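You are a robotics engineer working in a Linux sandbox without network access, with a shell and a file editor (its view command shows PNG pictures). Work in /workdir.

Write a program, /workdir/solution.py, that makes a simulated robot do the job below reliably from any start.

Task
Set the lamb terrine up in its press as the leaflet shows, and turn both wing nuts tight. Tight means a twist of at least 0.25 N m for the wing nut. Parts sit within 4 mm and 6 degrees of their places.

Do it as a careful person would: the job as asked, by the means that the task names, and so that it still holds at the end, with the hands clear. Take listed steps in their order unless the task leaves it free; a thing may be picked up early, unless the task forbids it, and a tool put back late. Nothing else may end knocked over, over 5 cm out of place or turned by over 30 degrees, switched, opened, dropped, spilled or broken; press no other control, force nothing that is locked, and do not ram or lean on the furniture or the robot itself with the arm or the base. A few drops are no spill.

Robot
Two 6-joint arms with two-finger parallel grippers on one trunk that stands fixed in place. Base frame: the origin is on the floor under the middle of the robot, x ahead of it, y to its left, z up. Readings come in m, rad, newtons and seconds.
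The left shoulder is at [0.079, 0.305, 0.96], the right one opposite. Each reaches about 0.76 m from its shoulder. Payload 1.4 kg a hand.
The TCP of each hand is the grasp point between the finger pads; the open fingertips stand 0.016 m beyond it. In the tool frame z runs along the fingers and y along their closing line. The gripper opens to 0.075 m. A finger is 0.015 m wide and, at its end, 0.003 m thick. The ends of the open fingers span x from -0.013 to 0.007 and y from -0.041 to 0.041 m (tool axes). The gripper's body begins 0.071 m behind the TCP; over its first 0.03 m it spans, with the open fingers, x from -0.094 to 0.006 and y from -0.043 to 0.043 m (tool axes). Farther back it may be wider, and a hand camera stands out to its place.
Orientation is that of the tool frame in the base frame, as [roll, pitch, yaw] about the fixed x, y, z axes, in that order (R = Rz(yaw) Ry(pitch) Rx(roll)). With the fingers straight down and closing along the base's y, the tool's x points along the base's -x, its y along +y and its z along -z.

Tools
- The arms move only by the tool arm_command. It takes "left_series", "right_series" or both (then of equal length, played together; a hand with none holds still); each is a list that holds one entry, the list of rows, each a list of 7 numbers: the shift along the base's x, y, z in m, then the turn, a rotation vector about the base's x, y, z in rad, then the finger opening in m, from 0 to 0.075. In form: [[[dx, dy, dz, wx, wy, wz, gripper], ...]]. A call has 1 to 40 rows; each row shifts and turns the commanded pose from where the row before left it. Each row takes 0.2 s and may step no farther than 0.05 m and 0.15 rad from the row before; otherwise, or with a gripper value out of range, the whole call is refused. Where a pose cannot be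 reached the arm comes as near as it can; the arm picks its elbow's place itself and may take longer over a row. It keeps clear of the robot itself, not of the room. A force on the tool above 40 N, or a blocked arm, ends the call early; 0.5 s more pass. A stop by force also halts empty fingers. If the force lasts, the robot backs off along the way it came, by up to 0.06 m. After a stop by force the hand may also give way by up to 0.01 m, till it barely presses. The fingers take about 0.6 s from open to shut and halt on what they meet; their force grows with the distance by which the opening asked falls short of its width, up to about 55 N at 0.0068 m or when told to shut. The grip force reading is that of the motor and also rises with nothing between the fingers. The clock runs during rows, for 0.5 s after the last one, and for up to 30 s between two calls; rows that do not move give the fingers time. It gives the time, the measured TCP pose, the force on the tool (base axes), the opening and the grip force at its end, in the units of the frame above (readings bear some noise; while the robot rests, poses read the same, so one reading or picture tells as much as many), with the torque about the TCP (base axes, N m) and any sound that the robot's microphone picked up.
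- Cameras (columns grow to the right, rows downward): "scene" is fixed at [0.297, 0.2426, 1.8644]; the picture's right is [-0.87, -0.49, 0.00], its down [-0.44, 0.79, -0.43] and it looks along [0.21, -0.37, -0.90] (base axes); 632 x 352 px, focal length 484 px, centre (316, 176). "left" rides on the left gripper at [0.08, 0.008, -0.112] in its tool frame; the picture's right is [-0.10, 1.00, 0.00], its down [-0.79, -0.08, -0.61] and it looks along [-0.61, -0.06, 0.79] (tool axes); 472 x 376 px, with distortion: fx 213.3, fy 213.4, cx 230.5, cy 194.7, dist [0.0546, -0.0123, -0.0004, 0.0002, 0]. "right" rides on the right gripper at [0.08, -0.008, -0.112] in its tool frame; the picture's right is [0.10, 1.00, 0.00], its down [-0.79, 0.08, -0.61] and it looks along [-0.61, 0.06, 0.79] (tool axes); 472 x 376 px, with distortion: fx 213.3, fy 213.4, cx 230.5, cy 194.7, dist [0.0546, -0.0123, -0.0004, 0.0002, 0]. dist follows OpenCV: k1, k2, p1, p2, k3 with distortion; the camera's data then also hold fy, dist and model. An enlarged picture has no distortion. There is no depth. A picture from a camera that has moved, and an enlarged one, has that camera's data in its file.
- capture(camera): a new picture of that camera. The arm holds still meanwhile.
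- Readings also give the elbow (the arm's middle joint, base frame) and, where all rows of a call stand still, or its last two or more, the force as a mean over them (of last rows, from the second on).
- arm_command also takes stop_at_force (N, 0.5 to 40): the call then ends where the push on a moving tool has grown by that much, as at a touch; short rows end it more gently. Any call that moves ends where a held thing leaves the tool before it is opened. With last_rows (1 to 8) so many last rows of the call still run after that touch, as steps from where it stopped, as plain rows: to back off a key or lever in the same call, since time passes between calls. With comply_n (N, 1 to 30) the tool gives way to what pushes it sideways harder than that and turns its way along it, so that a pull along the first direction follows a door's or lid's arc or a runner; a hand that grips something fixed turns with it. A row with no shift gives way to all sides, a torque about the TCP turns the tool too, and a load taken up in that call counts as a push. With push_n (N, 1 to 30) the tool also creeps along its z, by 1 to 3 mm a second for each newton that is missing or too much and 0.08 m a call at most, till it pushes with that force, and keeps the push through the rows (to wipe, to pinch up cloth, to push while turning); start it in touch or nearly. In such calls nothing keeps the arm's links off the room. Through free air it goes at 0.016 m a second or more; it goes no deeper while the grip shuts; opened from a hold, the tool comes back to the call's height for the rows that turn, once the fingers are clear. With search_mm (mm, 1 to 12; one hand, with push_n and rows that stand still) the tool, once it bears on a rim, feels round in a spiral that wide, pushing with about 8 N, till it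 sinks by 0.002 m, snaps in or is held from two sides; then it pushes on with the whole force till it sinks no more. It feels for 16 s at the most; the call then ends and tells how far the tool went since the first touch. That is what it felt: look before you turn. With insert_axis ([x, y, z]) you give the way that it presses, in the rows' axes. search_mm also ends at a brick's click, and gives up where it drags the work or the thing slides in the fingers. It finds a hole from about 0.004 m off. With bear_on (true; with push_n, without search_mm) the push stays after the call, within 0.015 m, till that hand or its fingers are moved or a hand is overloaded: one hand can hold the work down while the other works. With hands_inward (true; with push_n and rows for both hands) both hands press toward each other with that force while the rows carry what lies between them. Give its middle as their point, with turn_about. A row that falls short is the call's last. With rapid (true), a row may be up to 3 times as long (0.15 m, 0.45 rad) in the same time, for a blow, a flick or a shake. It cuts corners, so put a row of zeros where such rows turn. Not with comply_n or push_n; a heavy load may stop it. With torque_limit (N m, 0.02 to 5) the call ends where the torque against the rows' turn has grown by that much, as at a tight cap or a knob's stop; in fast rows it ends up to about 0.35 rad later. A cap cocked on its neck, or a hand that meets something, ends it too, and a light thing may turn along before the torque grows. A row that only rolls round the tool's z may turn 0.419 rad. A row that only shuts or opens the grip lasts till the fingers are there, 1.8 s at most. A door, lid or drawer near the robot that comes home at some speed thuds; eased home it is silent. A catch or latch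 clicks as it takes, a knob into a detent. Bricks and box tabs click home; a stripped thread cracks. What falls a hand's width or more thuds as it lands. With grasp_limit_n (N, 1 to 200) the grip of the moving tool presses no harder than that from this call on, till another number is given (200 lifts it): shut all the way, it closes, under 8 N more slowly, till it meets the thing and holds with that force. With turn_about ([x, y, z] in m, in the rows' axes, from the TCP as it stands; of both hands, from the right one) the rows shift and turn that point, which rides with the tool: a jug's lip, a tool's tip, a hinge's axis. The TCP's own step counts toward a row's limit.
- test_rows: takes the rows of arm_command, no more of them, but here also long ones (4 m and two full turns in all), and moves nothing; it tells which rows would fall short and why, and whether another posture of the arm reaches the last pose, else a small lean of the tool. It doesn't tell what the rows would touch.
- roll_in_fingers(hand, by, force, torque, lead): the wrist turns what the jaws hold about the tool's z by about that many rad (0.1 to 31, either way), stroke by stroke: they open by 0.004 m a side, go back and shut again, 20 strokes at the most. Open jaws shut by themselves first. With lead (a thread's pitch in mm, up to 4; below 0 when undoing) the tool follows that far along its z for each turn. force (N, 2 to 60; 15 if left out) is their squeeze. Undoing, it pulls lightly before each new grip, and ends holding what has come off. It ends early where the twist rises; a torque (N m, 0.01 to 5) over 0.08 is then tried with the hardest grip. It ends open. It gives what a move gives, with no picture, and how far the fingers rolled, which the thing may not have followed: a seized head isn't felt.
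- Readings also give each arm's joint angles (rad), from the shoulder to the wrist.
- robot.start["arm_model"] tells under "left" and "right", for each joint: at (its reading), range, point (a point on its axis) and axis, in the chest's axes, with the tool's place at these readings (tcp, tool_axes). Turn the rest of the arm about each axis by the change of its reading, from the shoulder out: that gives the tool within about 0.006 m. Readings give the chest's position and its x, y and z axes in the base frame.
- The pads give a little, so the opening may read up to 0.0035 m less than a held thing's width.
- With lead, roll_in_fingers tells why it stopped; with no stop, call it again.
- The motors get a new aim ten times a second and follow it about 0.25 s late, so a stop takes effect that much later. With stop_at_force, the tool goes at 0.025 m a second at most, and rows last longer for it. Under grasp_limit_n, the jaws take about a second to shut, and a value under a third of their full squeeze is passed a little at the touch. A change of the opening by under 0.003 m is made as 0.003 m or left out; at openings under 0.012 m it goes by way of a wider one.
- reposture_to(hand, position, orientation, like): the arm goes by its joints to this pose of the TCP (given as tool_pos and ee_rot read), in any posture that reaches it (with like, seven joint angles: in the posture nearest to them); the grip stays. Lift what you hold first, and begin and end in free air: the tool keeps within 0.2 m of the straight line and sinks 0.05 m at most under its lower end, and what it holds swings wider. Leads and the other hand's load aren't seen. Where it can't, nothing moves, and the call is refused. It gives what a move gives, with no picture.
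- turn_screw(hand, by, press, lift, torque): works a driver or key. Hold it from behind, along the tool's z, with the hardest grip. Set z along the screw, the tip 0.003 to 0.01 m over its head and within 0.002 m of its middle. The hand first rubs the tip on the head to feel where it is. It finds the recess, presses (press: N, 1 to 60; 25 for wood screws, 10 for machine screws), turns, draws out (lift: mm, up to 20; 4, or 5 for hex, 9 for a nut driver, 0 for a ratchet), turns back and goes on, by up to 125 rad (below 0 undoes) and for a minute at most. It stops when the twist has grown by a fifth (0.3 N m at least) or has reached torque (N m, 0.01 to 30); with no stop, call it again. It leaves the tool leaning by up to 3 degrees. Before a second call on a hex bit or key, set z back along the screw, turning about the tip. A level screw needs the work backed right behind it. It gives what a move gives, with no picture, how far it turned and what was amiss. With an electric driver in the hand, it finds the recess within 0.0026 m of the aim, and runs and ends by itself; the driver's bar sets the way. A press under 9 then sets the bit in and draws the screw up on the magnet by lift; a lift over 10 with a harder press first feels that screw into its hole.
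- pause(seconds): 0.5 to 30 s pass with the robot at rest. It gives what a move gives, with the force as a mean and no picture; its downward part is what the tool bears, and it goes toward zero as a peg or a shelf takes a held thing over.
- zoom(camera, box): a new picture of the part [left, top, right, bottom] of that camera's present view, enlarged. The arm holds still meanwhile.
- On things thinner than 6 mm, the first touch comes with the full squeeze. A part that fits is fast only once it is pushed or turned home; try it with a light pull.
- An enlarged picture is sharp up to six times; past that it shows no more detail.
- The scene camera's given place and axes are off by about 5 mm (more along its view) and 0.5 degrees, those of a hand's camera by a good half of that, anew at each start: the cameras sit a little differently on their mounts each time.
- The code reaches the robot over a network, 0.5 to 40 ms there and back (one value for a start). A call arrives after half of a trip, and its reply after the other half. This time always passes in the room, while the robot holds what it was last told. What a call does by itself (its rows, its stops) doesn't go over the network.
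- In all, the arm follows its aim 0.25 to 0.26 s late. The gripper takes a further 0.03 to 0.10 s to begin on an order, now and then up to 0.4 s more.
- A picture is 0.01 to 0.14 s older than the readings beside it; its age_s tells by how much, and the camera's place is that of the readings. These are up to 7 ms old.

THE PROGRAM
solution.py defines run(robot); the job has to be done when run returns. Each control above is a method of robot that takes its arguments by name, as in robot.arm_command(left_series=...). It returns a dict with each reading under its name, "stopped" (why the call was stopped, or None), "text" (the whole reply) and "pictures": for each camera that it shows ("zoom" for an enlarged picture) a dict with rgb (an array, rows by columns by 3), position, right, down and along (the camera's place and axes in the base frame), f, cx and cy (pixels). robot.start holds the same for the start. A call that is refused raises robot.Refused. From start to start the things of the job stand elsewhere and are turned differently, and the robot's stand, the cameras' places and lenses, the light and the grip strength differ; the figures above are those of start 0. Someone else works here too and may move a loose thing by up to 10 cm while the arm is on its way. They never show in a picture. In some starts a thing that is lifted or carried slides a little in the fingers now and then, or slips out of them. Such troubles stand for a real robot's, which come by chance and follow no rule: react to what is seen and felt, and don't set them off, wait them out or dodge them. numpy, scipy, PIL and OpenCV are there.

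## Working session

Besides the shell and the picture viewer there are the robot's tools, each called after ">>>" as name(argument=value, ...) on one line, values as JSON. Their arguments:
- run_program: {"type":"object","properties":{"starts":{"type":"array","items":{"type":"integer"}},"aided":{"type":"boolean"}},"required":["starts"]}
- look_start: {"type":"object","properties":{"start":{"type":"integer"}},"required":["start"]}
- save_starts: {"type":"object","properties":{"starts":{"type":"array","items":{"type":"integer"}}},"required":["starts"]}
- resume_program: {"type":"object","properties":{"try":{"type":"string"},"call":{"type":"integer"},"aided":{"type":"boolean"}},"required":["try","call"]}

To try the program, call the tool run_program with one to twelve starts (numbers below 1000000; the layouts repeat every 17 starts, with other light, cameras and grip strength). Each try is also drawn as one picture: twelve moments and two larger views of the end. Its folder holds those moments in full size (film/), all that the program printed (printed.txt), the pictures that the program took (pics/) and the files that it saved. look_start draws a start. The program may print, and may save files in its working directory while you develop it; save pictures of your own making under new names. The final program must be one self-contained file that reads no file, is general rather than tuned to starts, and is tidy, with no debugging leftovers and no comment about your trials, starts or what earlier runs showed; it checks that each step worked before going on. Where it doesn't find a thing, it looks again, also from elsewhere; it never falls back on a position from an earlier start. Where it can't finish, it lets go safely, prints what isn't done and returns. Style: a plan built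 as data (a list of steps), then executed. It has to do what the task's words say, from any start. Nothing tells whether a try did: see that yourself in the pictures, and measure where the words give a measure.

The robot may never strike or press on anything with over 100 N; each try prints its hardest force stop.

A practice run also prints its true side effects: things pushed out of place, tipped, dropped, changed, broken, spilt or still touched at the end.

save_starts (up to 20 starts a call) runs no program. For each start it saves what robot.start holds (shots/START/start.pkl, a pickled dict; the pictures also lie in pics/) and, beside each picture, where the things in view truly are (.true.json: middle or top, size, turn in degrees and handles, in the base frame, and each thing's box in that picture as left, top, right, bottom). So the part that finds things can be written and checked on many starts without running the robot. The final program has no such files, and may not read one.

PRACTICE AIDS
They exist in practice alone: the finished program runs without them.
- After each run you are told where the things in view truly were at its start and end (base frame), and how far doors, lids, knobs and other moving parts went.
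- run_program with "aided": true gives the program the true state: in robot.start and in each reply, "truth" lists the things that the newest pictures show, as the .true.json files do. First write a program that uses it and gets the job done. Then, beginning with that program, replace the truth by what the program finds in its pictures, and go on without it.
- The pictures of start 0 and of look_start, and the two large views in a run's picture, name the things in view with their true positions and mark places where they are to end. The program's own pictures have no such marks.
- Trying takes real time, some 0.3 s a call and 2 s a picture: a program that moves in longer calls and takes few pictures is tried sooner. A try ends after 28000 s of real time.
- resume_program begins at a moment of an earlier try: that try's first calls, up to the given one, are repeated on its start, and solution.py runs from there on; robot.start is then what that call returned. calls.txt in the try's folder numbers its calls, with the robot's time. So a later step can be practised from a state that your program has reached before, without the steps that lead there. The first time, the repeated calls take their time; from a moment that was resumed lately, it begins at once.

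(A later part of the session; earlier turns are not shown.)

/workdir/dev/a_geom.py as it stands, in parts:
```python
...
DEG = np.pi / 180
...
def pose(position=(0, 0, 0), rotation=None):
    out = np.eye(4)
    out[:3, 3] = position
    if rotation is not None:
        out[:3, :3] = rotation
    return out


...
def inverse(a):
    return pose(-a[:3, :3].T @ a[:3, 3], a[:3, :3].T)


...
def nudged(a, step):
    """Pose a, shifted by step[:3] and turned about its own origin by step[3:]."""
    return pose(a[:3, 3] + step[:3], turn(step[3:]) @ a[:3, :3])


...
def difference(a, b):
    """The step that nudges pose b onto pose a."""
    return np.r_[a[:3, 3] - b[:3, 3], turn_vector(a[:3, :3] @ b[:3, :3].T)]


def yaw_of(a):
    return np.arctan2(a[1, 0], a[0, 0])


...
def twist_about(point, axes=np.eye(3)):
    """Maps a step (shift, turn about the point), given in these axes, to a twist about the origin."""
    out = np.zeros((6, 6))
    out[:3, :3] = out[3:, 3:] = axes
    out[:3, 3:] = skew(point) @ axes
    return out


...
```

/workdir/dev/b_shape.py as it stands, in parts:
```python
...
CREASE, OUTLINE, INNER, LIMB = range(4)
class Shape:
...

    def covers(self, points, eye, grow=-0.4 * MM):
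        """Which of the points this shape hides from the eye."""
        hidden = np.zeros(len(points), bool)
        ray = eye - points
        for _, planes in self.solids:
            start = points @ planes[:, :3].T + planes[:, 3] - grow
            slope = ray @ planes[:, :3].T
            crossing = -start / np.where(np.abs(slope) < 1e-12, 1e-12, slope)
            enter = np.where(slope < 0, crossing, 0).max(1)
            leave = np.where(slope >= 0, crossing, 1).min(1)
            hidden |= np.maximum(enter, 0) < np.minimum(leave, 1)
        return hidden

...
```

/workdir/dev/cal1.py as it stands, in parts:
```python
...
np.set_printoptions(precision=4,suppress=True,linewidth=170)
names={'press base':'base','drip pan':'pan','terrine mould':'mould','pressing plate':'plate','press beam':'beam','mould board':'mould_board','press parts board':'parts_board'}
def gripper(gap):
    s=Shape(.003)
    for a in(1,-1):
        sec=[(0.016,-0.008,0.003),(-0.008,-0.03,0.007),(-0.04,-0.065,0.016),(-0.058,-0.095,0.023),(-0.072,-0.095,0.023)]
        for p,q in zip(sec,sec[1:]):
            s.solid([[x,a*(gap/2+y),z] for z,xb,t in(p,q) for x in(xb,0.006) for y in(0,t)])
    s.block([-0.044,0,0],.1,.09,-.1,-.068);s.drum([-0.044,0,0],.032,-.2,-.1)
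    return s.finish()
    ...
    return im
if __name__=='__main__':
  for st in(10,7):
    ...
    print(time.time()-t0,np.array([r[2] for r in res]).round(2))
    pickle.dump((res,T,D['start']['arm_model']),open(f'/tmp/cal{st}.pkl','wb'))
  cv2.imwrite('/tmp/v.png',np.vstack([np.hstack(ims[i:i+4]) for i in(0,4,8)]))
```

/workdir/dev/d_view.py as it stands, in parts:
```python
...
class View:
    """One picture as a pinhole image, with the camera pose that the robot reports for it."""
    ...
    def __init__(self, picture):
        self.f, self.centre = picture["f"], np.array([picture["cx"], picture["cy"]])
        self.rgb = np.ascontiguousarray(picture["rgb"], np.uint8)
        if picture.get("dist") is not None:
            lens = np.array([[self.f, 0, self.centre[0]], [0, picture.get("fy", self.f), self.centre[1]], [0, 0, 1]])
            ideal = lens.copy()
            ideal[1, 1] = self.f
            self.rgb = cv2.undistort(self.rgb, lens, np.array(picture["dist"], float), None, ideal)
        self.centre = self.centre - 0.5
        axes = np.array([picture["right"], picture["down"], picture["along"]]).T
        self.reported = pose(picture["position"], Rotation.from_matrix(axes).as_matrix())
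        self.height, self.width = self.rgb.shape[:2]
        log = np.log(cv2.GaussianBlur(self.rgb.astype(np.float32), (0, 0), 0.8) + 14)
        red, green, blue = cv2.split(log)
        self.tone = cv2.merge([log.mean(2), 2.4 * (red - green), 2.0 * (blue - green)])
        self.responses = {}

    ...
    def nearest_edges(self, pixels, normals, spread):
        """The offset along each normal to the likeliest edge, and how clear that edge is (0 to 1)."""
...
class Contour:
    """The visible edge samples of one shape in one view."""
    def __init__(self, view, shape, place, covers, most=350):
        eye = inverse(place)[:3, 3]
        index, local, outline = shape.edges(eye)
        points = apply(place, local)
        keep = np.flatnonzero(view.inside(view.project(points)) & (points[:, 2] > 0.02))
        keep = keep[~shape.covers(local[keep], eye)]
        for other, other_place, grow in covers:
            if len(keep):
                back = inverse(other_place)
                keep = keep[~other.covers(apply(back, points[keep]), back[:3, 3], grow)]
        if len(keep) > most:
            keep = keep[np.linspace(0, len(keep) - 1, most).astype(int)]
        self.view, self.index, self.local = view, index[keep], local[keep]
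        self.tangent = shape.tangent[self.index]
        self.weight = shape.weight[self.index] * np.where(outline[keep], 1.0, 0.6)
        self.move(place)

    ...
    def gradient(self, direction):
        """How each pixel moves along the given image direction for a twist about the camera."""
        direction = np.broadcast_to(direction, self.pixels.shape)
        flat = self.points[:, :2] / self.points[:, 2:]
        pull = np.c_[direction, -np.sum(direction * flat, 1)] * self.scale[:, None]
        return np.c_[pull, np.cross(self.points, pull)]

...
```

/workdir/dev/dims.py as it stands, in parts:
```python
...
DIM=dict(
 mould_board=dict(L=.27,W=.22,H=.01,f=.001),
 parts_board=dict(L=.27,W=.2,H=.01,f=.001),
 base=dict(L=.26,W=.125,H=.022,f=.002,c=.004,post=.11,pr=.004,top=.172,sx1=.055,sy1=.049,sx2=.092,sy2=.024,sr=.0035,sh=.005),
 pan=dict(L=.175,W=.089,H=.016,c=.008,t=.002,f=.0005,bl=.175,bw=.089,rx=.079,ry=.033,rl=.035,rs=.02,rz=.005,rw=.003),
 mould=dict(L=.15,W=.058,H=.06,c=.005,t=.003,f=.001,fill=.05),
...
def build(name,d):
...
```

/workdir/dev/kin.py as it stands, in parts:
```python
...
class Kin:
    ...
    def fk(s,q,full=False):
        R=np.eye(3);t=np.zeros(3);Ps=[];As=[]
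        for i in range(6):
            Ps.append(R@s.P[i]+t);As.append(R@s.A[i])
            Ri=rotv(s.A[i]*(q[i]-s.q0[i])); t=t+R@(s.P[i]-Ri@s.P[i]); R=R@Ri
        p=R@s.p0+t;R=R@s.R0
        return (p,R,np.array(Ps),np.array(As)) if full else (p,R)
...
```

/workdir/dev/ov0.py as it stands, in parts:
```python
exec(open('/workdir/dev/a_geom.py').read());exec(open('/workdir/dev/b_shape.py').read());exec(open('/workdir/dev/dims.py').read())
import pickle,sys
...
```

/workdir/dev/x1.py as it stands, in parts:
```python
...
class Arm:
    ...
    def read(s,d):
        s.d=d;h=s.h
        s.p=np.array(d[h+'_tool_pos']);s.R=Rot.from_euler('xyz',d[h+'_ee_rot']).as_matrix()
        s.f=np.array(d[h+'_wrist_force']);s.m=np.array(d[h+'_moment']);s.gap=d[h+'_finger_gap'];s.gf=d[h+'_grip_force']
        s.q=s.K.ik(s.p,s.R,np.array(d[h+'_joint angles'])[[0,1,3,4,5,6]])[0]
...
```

View /tmp/v.png

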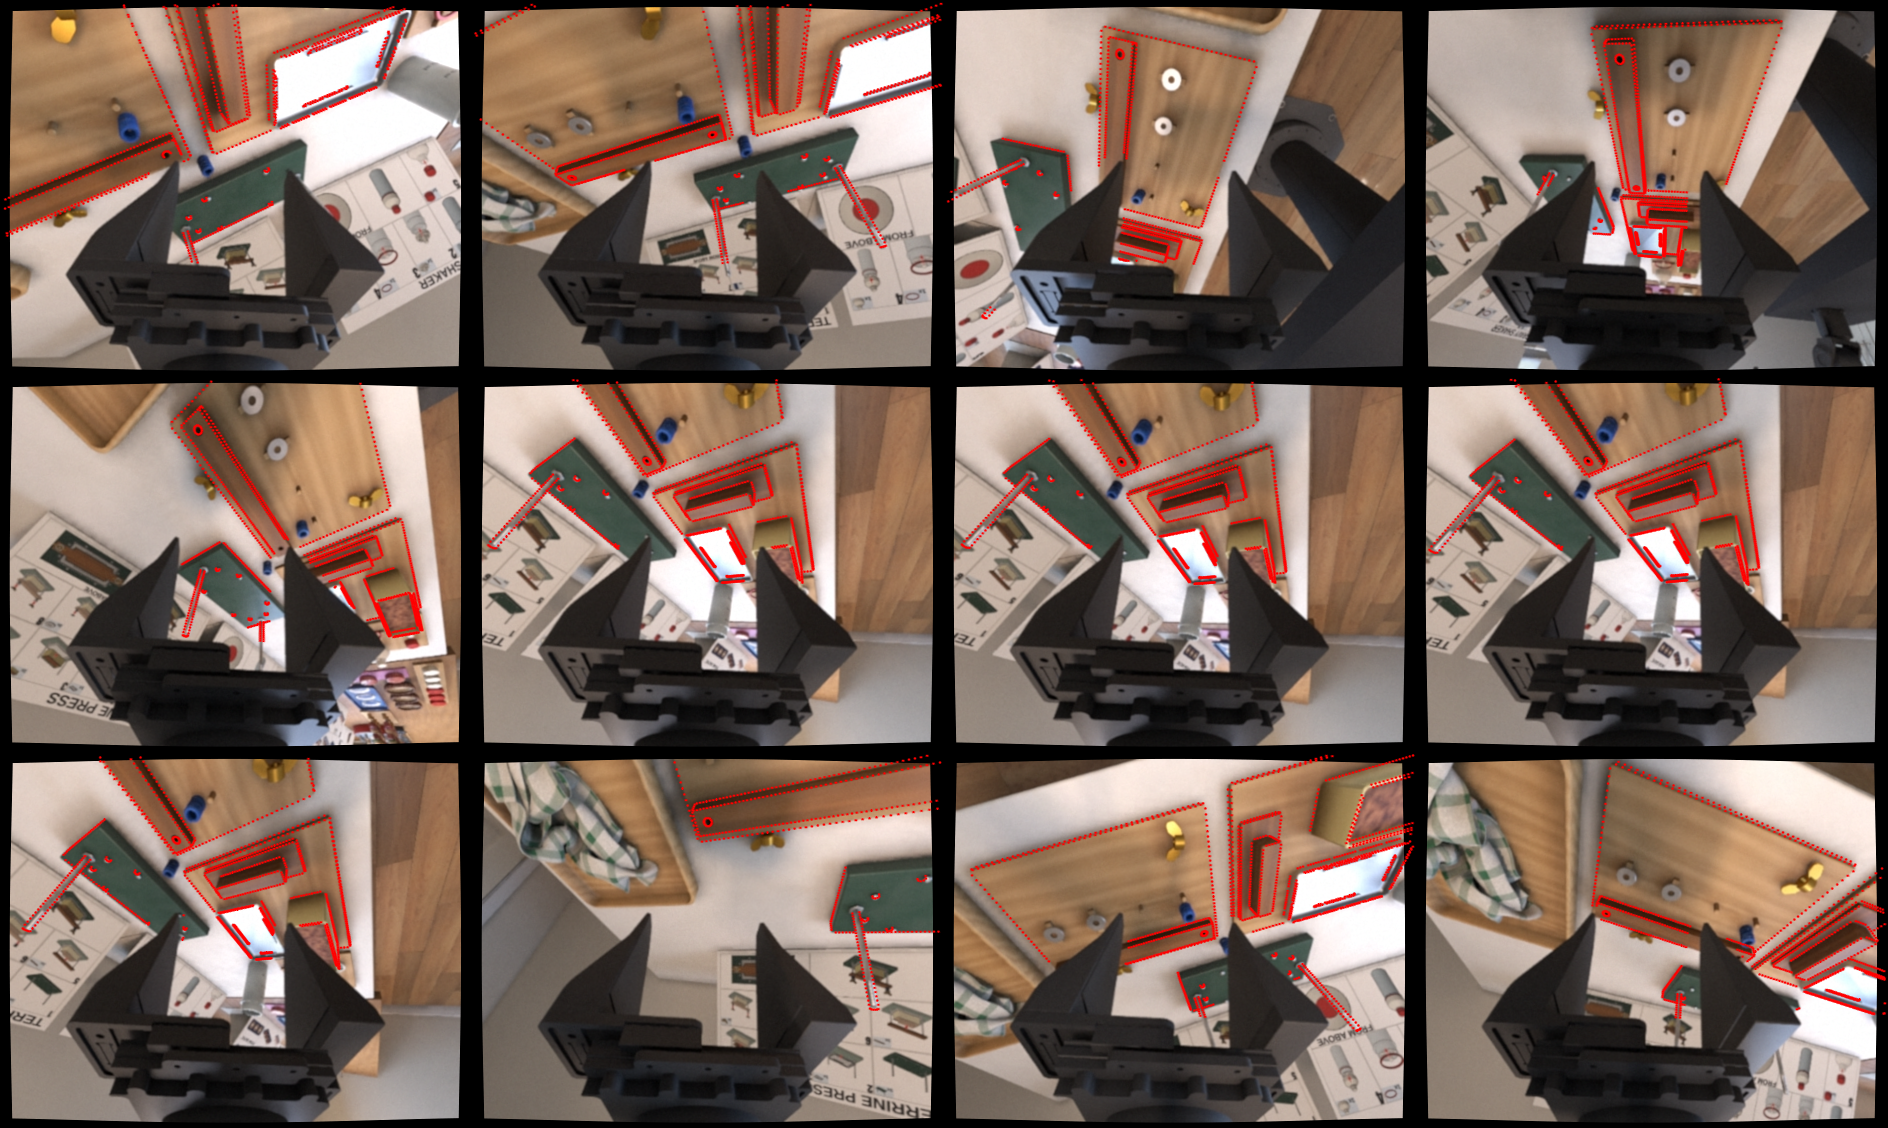

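```bash
cd /workdir/dev; python3 - <<'E'
s=open('b_shape.py').read()
s=s.replace("- grow\n","- np.reshape(grow, (-1, 1))\n").replace("def covers(self, points, eye, grow=-0.4 * MM):","def covers(self, points, eye, grow):")
open('b_shape.py','w').write(s)
s=open('d_view.py').read()
s=s.replace("keep = keep[~shape.covers(local[keep], eye)]","""sunk = 0.4 * MM + 0.4 * shape.radius[index] * (shape.kind[index] != LIMB)
        keep = keep[~shape.covers(local[keep], eye, -sunk[keep])]""")
s=s.replace("""            ideal = lens.copy()
            ideal[1, 1] = self.f
""","""            self.f *= 1.07
            ideal = np.array([[self.f, 0, self.centre[0]], [0, self.f, self.centre[1]], [0, 0, 1]])
""")
open('d_view.py','w').write(s)
s=open('dims.py').read()
s=s.replace("sx1=.055,sy1=.049,sx2=.092,sy2=.024","sx1=.05,sy1=.0495,sx2=.0925,sy2=.024").replace("ry=.033","ry=.032")
open('dims.py','w').write(s)
E
cat > cal2.py <<'E'
exec(open('/workdir/dev/cal1.py').read().split("if __name__")[0])
import copy,json
sets=[pickle.load(open(f'/tmp/cal{st}.pkl','rb')) for st in(10,7)]
FIX={('base','L'),('base','W'),('base','top'),('mould_board','L'),('mould_board','W'),('parts_board','L'),('parts_board','W'),('beam','L'),('mould_board','H'),('parts_board','H')}
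keys=[(n,k) for n in DIM for k in DIM[n] if k not in('f','c') and (n,k) not in FIX];D0=copy.deepcopy(DIM)
views=[]
for si,(res,T,_) in enumerate(sets):
    for l,C,sup in res:
        v=View(l['pic']);cov=[] if l['h']=='scene' else [(gripper(l['gap']),inverse(v.reported)@pose(l['p'],l['R']),0.004)]
        v.rgb=None;views.append([si,l,v,C,cov])
ON=list(DIM);nd=len(keys);N=nd+2*3*len(ON)
for it,sp in enumerate((3,2.5,2,1.5,1.2,1,1,1,1)):
    S={n:build(n,DIM[n]) for n in DIM};Sd={k:build(k[0],{**DIM[k[0]],k[1]:DIM[k[0]][k[1]]+1e-7}) for k in keys}
    H=np.zeros((N,N));g=np.zeros(N);back=[]
    for i,k in enumerate(keys):H[i,i]+=1/.002**2;g[i]+=(D0[k[0]][k[1]]-DIM[k[0]][k[1]])/.002**2
    H[nd:,nd:]+=np.eye(N-nd)*np.tile([1/.002**2,1/.002**2,1/.01**2],2*len(ON))
    for w in views:
        si,l,v,C,cov=w;T=sets[si][1];iC=inverse(C);pl={n:iC@T[n] for n in T};h=np.zeros((N+6,N+6));b=np.zeros(N+6);h[N:,N:]=np.eye(6)*100
        for n in T:
            c=Contour(v,S[n],pl[n],cov+[(S[m],pl[m],-.0006) for m in T if m!=n])
            if len(c.index)<10:continue
            G=c.gradient(c.normals);J=np.zeros((len(G),N+6));J[:,N:]=G@-twist_about(np.zeros(3),iC[:3,:3])
            o=nd+(si*len(ON)+ON.index(n))*3;J[:,o:o+3]=(G@twist_about(pl[n][:3,3],iC[:3,:3]))[:,[0,1,5]]
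            eye=inverse(pl[n])[:3,3]
            for i,k in enumerate(keys):
                if k[0]==n and len(Sd[k].point)==len(S[n].point):J[:,i]=np.sum(G[:,:3]*((Sd[k].point-S[n].point)[c.index]/1e-7@pl[n][:3,:3].T),1)
            off,cl=v.nearest_edges(c.pixels,c.normals,max(sp,1));wt=c.weight*cl/(1+(off/(.7*sp))**2)**2/np.hypot(.5,.25e-3*c.scale)**2*(4 if l['h']=='scene' else 1)*.2
            h+=J.T*wt@J;b+=J.T@(wt*off)
        iv=np.linalg.inv(h[N:,N:]);H+=h[:N,:N]-h[:N,N:]@iv@h[N:,:N];g+=b[:N]-h[:N,N:]@iv@b[N:];back.append((iv,h[N:,:N],b[N:]))
    d=np.linalg.solve(H,g)
    for i,k in enumerate(keys):DIM[k[0]][k[1]]+=d[i]
    for si in(0,1):
        for j,n in enumerate(ON):
            e=d[nd+(si*len(ON)+j)*3:][:3];sets[si][1][n]=nudged(sets[si][1][n],np.r_[e[:2],0,0,0,e[2]])
    for w,(iv,hx,b) in zip(views,back):w[3]=nudged(w[3],iv@(b-hx@d));w[5:]=[iv]
for n in DIM:print(n,{k:round(float(x)*1000,2) for k,x in DIM[n].items()})
for si in(0,1):print({n:(T[:2,3].round(4).tolist(),round(yaw_of(T)/DEG,2)) for n,T in sets[si][1].items()})
pickle.dump([(si,{k:x for k,x in l.items() if k!='pic'},v.reported,C,iv) for si,l,v,C,cov,iv in views],open('/tmp/cal_out.pkl','wb'))
E
time python3 cal1.py >/dev/null; time python3 cal2.py
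```

```text
real	0m55.246s
user	1m12.716s
sys	0m0.968s
Traceback (most recent call last):
  File "/workdir/dev/cal2.py", line 18, in <module>
    si,l,v,C,cov=w;T=sets[si][1];iC=inverse(C);pl={n:iC@T[n] for n in T};h=np.zeros((N+6,N+6));b=np.zeros(N+6);h[N:,N:]=np.eye(6)*100
    ^^^^^^^^^^^^
ValueError: too many values to unpack (expected 5)

real	0m10.207s
user	0m14.485s
sys	0m1.026s
```

```bash
cd /workdir/dev; sed -i 's/si,l,v,C,cov=w;/si,l,v,C,cov=w[:5];/' cal2.py; export OMP_NUM_THREADS=1 OPENBLAS_NUM_THREADS=1; time python3 cal2.py
cat > cal3.py <<'E'
exec(open('/workdir/dev/a_geom.py').read());from kin import Kin
import pickle
np.set_printoptions(precision=2,suppress=True,linewidth=190)
V=pickle.load(open('/tmp/cal_out.pkl','rb'))
for si,st in enumerate((10,7)):
    am=pickle.load(open(f'/tmp/cal{st}.pkl','rb'))[2]
    for s,l,rep,C,iv in V:
        if s==si and l['h']=='scene':print('scene',difference(C,rep)*np.r_[[1000]*3,[1/DEG]*3])
    for h in('right','left'):
        K=Kin(am[h],np.array([0,0,.96]));W=[v for v in V if v[0]==si and v[1]['h']==h];print('=====',st,h)
        for k,(s,l,rep,C,iv) in enumerate(W):
            tool=pose(l['p'],l['R']);true=C@inverse(rep)@tool;e=difference(true,tool)
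            p,R,Ps,As=K.fk(l['q'],True);J=np.vstack([np.cross(As,p-Ps).T,As.T])
            if k<13 and si==0:print(l['q'],'err',e*np.r_[[1000]*3,[1/DEG]*3],'dq',np.linalg.solve(J,e)/DEG,'sd',np.sqrt(np.diag(iv))[[2,3]]*[1000,57])
E
python3 cal3.py
```

```text
mould_board {'L': 270.0, 'W': 220.0, 'H': 10.0, 'f': 1.0}
parts_board {'L': 270.0, 'W': 200.0, 'H': 10.0, 'f': 1.0}
base {'L': 260.0, 'W': 125.0, 'H': 22.71, 'f': 2.0, 'c': 4.0, 'post': 109.47, 'pr': 2.06, 'top': 172.0, 'sx1': 50.09, 'sy1': 50.37, 'sx2': 92.56, 'sy2': 25.06, 'sr': 4.13, 'sh': 0.11}
pan {'L': 172.57, 'W': 86.75, 'H': 15.3, 'c': 8.0, 't': 0.24, 'f': 0.5, 'bl': 175.45, 'bw': 82.43, 'rx': 77.41, 'ry': 30.6, 'rl': 35.39, 'rs': 19.39, 'rz': 4.88, 'rw': 0.56}
mould {'L': 150.05, 'W': 58.02, 'H': 60.33, 'c': 5.0, 't': 2.97, 'f': 1.0, 'fill': 46.06}
plate {'L': 142.36, 'W': 50.36, 'T': 8.33, 'bl': 99.97, 'bw': 23.06, 'H': 35.74, 'f': 1.0}
beam {'L': 250.0, 'W': 30.12, 'H': 15.49, 'hole': 108.35, 'hr': 4.27}
{'base': ([0.6412, -0.0283], np.float64(-92.3)), 'pan': ([0.4688, 0.1643], np.float64(-89.96)), 'mould': ([0.3549, 0.1706], np.float64(-90.04)), 'plate': ([0.4148, 0.0232], np.float64(0.01)), 'beam': ([0.4857, -0.1757], np.float64(-87.04)), 'mould_board': ([0.4148, 0.1252], np.float64(-90.05)), 'parts_board': ([0.4169, -0.1793], np.float64(-87.01))}
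{'base': ([0.6852, 0.0593], np.float64(-88.4)), 'pan': ([0.519, 0.2144], np.float64(-90.02)), 'mould': ([0.4051, 0.2204], np.float64(-90.04)), 'plate': ([0.4648, 0.0732], np.float64(0.06)), 'beam': ([0.5335, -0.1251], np.float64(-89.98)), 'mould_board': ([0.4647, 0.1751], np.float64(-90.01)), 'parts_board': ([0.4647, -0.1254], np.float64(-89.98))}
scene [-10.7   -2.13  -0.8   -0.01  -0.41   0.65]
scene [-7.11 -4.45  1.95  0.1  -0.19  0.72]
scene [-2.9   0.54 -0.15 -0.13 -0.02  0.6 ]
scene [-9.86 -0.3  -1.82 -0.1  -0.38  0.61]
===== 10 right
[0.63 0.7  1.34 0.7  1.49 0.92] err [-1.29 -3.07  1.1  -2.16  0.37 -0.92] dq [ 0.39  0.37 -1.62  2.76  1.93  0.61] sd [0.55 0.09]
[0.71 0.56 1.46 0.85 1.84 1.02] err [-0.81 -2.77  2.82 -1.93 -0.14 -0.82] dq [ 0.45  0.48 -1.57  2.47  1.84  0.83] sd [0.61 0.06]
[ 0.62  0.27  1.72  1.08  1.8  -1.11] err [ 0.69 -3.48  7.06 -1.74 -0.23 -0.34] dq [ 0.15  0.32 -1.55  2.14  1.58  0.39] sd [0.47 0.14]
[ 0.26  0.36  1.59  1.03  1.42 -1.23] err [-1.44 -5.63  4.81 -1.84  0.9  -0.65] dq [-0.05  0.51 -1.83  2.62  1.62  0.35] sd [0.5  0.08]
[ 0.81  0.61  1.38  1.31  1.84 -0.44] err [ 3.85 -2.71  8.62 -1.43 -0.82 -0.06] dq [-0.1   0.37 -2.04  2.21  1.56  0.22] sd [0.62 0.15]
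[ 0.39  0.58  1.19  1.23  1.64 -0.53] err [-1.66 -3.59  6.05 -1.87  0.5  -0.68] dq [ 0.23  0.73 -2.32  2.81  1.66  0.67] sd [0.54 0.11]
[ 0.38  0.58  1.22  1.22  1.62 -0.51] err [-1.64 -1.61  6.26 -1.94  0.44 -0.42] dq [ 0.51  0.8  -2.45  2.82  1.74  0.72] sd [0.51 0.11]
[ 0.38  0.58  1.18  1.24  1.63 -0.55] err [-2.3  -2.15  6.4  -1.9   0.42 -0.55] dq [ 0.46  0.64 -2.25  2.75  1.74  0.78] sd [0.56 0.12]
[ 0.38  0.58  1.19  1.21  1.61 -0.52] err [-1.5  -3.69  5.84 -1.94  0.56 -0.63] dq [ 0.23  0.81 -2.43  2.89  1.71  0.6 ] sd [0.54 0.11]
[0.55 0.2  1.78 0.68 1.49 0.63] err [-0.95 -5.1   0.77 -1.9   0.49 -1.32] dq [ 0.16  0.11 -0.96  2.2   1.89  0.69] sd [0.55 0.07]
[0.19 0.63 1.09 1.21 1.84 0.81] err [-2.51  2.96  2.52 -1.74  0.42 -0.59] dq [ 1.08  0.6  -1.53  2.04  1.94  1.35] sd [1.28 0.21]
[0.35 0.59 1.27 1.1  1.99 0.6 ] err [-1.77  0.9   3.79 -1.77  0.22 -0.71] dq [ 0.79  0.8  -1.89  2.45  1.82  1.32] sd [1.   0.32]
[0.56 0.42 1.63 0.93 1.49 0.82] err [ 0.04 -3.95  3.35 -2.32  0.12 -0.78] dq [ 0.31  0.33 -1.64  2.58  2.04  0.79] sd [0.39 0.05]
===== 10 left
[ 0.32  0.12  2.22  0.41  1.77 -1.18] err [-0.42  4.23  2.43  0.33  0.33  0.73] dq [-0.54 -0.16 -0.53  1.13  0.27  0.1 ] sd [0.68 0.13]
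[ 0.18 -0.04  2.06  0.75  1.89  0.76] err [-4.81 -1.88  1.5  -0.19  1.12  0.25] dq [ 0.35 -0.05 -0.62  1.97 -0.14  0.74] sd [1.54 0.21]
[ 0.54  0.53  1.29  1.1   1.55 -0.31] err [-1.64  5.92  2.26  1.    0.67  0.71] dq [-0.37  0.07 -0.65  1.66  0.58  0.22] sd [0.48 0.08]
[0.39 0.44 1.7  0.74 1.51 0.3 ] err [-4.42  2.25  1.06  0.8   0.95  0.4 ] dq [ 0.11 -0.14 -0.19  1.49  0.49  0.4 ] sd [0.28 0.07]
[ 0.52  0.65  1.25  1.05  1.96 -0.94] err [-1.14  4.18  3.03  0.61  0.22  0.62] dq [-0.26 -0.07 -0.45  1.12  0.48  0.3 ] sd [0.37 0.17]
[0.69 0.51 1.42 0.95 1.85 1.43] err [-3.44  1.75 -0.31  0.59  1.05  0.66] dq [ 0.09  0.32 -0.71  1.79 -0.02  0.81] sd [0.37 0.07]
[0.68 0.5  1.42 0.96 1.87 1.45] err [-5.31 -0.72 -0.43  0.56  1.09  0.34] dq [ 0.47  0.37 -0.76  1.85 -0.02  0.89] sd [0.38 0.07]
[0.7  0.5  1.43 0.96 1.89 1.45] err [-3.42  1.39 -0.59  0.51  1.02  0.67] dq [ 0.11  0.35 -0.68  1.72 -0.06  0.87] sd [0.38 0.07]
[0.69 0.51 1.41 0.94 1.85 1.44] err [-4.29  0.72 -0.47  0.59  1.05  0.53] dq [ 0.27  0.32 -0.7   1.8   0.01  0.86] sd [0.38 0.07]
[0.14 0.64 1.16 1.35 1.67 1.53] err [-2.5  -2.75  2.9   0.14  0.88  0.58] dq [ 0.41  0.44 -1.36  1.91  0.01  1.  ] sd [0.64 0.45]
[0.01 0.59 1.3  1.06 1.49 1.43] err [-4.82 -3.15  3.19 -0.11  0.55  0.35] dq [ 0.4  -0.81  0.49  0.8   0.04  0.76] sd [0.55 0.44]
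[ 0.65  0.68  1.36  0.99  1.47 -1.06] err [2.65 7.05 2.03 0.9  0.47 0.8 ] dq [-0.78  0.37 -1.08  1.63  0.43 -0.02] sd [0.29 0.09]
[ 0.66  0.61  1.28  1.23  1.47 -0.41] err [0.17 5.88 1.94 1.06 0.22 0.59] dq [-0.42 -0.03 -0.27  1.1   0.71  0.16] sd [0.46 0.09]
scene [-7.75 -0.35 -1.98 -0.4   0.25 -0.47]
scene [ -0.72 -10.1   -3.79   0.09   0.59  -0.46]
scene [-3.02 -3.54 -2.67 -0.24  0.48 -0.46]
scene [-8.78  2.   -3.04 -0.5   0.2  -0.51]
===== 7 right
===== 7 left
real	0m54.229s
user	0m52.624s
sys	0m1.178s
```

```bash
cd /workdir; ls -la . dev runs; wc -l dev/*.py
```

```text
.:
total 40
drwxr-xr-x  7 agent agent 4096 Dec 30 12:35 .
drwxr-xr-x 22 root  root  4096 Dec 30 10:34 ..
drwxr-xr-x  2 agent agent 4096 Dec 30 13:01 dev
drwxr-xr-x  2 agent agent 4096 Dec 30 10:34 pics
drwxr-xr-x  8 agent agent 4096 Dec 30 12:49 runs
drwxr-xr-x 19 agent agent 4096 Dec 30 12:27 shots
-rw-r--r--  1 agent agent 5030 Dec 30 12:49 solution.py
drwxr-xr-x  3 agent agent 4096 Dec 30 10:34 start0

dev:
total 84
drwxr-xr-x 2 agent agent 4096 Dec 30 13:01 .
drwxr-xr-x 7 agent agent 4096 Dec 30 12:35 ..
-rw-r--r-- 1 agent agent 2184 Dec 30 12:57 a_geom.py
-rw-r--r-- 1 agent agent 6317 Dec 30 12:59 b_shape.py
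-rw-r--r-- 1 agent agent 2908 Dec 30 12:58 cal1.py
-rw-r--r-- 1 agent agent 2812 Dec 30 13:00 cal2.py
-rw-r--r-- 1 agent agent  893 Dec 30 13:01 cal3.py
-rw-r--r-- 1 agent agent 9161 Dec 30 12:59 d_view.py
-rw-r--r-- 1 agent agent 2246 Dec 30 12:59 dims.py
-rw-r--r-- 1 agent agent 1104 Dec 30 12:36 e1.py
-rw-r--r-- 1 agent agent 1313 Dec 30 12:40 e2.py
-rw-r--r-- 1 agent agent 1837 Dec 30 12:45 e3.py
-rw-r--r-- 1 agent agent 1833 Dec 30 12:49 e4.py
-rw-r--r-- 1 agent agent 1385 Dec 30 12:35 kin.py
-rw-r--r-- 1 agent agent  649 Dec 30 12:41 mont.py
-rw-r--r-- 1 agent agent 1499 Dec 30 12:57 ov0.py
-rw-r--r-- 1 agent agent 1262 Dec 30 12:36 x0.py
-rw-r--r-- 1 agent agent 1812 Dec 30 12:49 x1.py

runs:
total 32
drwxr-xr-x 8 agent agent 4096 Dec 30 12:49 .
drwxr-xr-x 7 agent agent 4096 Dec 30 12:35 ..
drwxr-xr-x 4 agent agent 4096 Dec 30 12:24 001_start0
drwxr-xr-x 4 agent agent 4096 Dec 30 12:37 003_start5
drwxr-xr-x 4 agent agent 4096 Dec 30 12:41 004_start12
drwxr-xr-x 4 agent agent 4096 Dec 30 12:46 005_start5
drwxr-xr-x 4 agent agent 4096 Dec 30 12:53 006_start10
drwxr-xr-x 4 agent agent 4096 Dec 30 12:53 006_start7
   90 dev/a_geom.py
  118 dev/b_shape.py
   51 dev/cal1.py
   38 dev/cal2.py
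   14 dev/cal3.py
  162 dev/d_view.py
   38 dev/dims.py
   21 dev/e1.py
   31 dev/e2.py
   29 dev/e3.py
   28 dev/e4.py
   30 dev/kin.py
   13 dev/mont.py
   23 dev/ov0.py
   21 dev/x0.py
   31 dev/x1.py
  738 total
```

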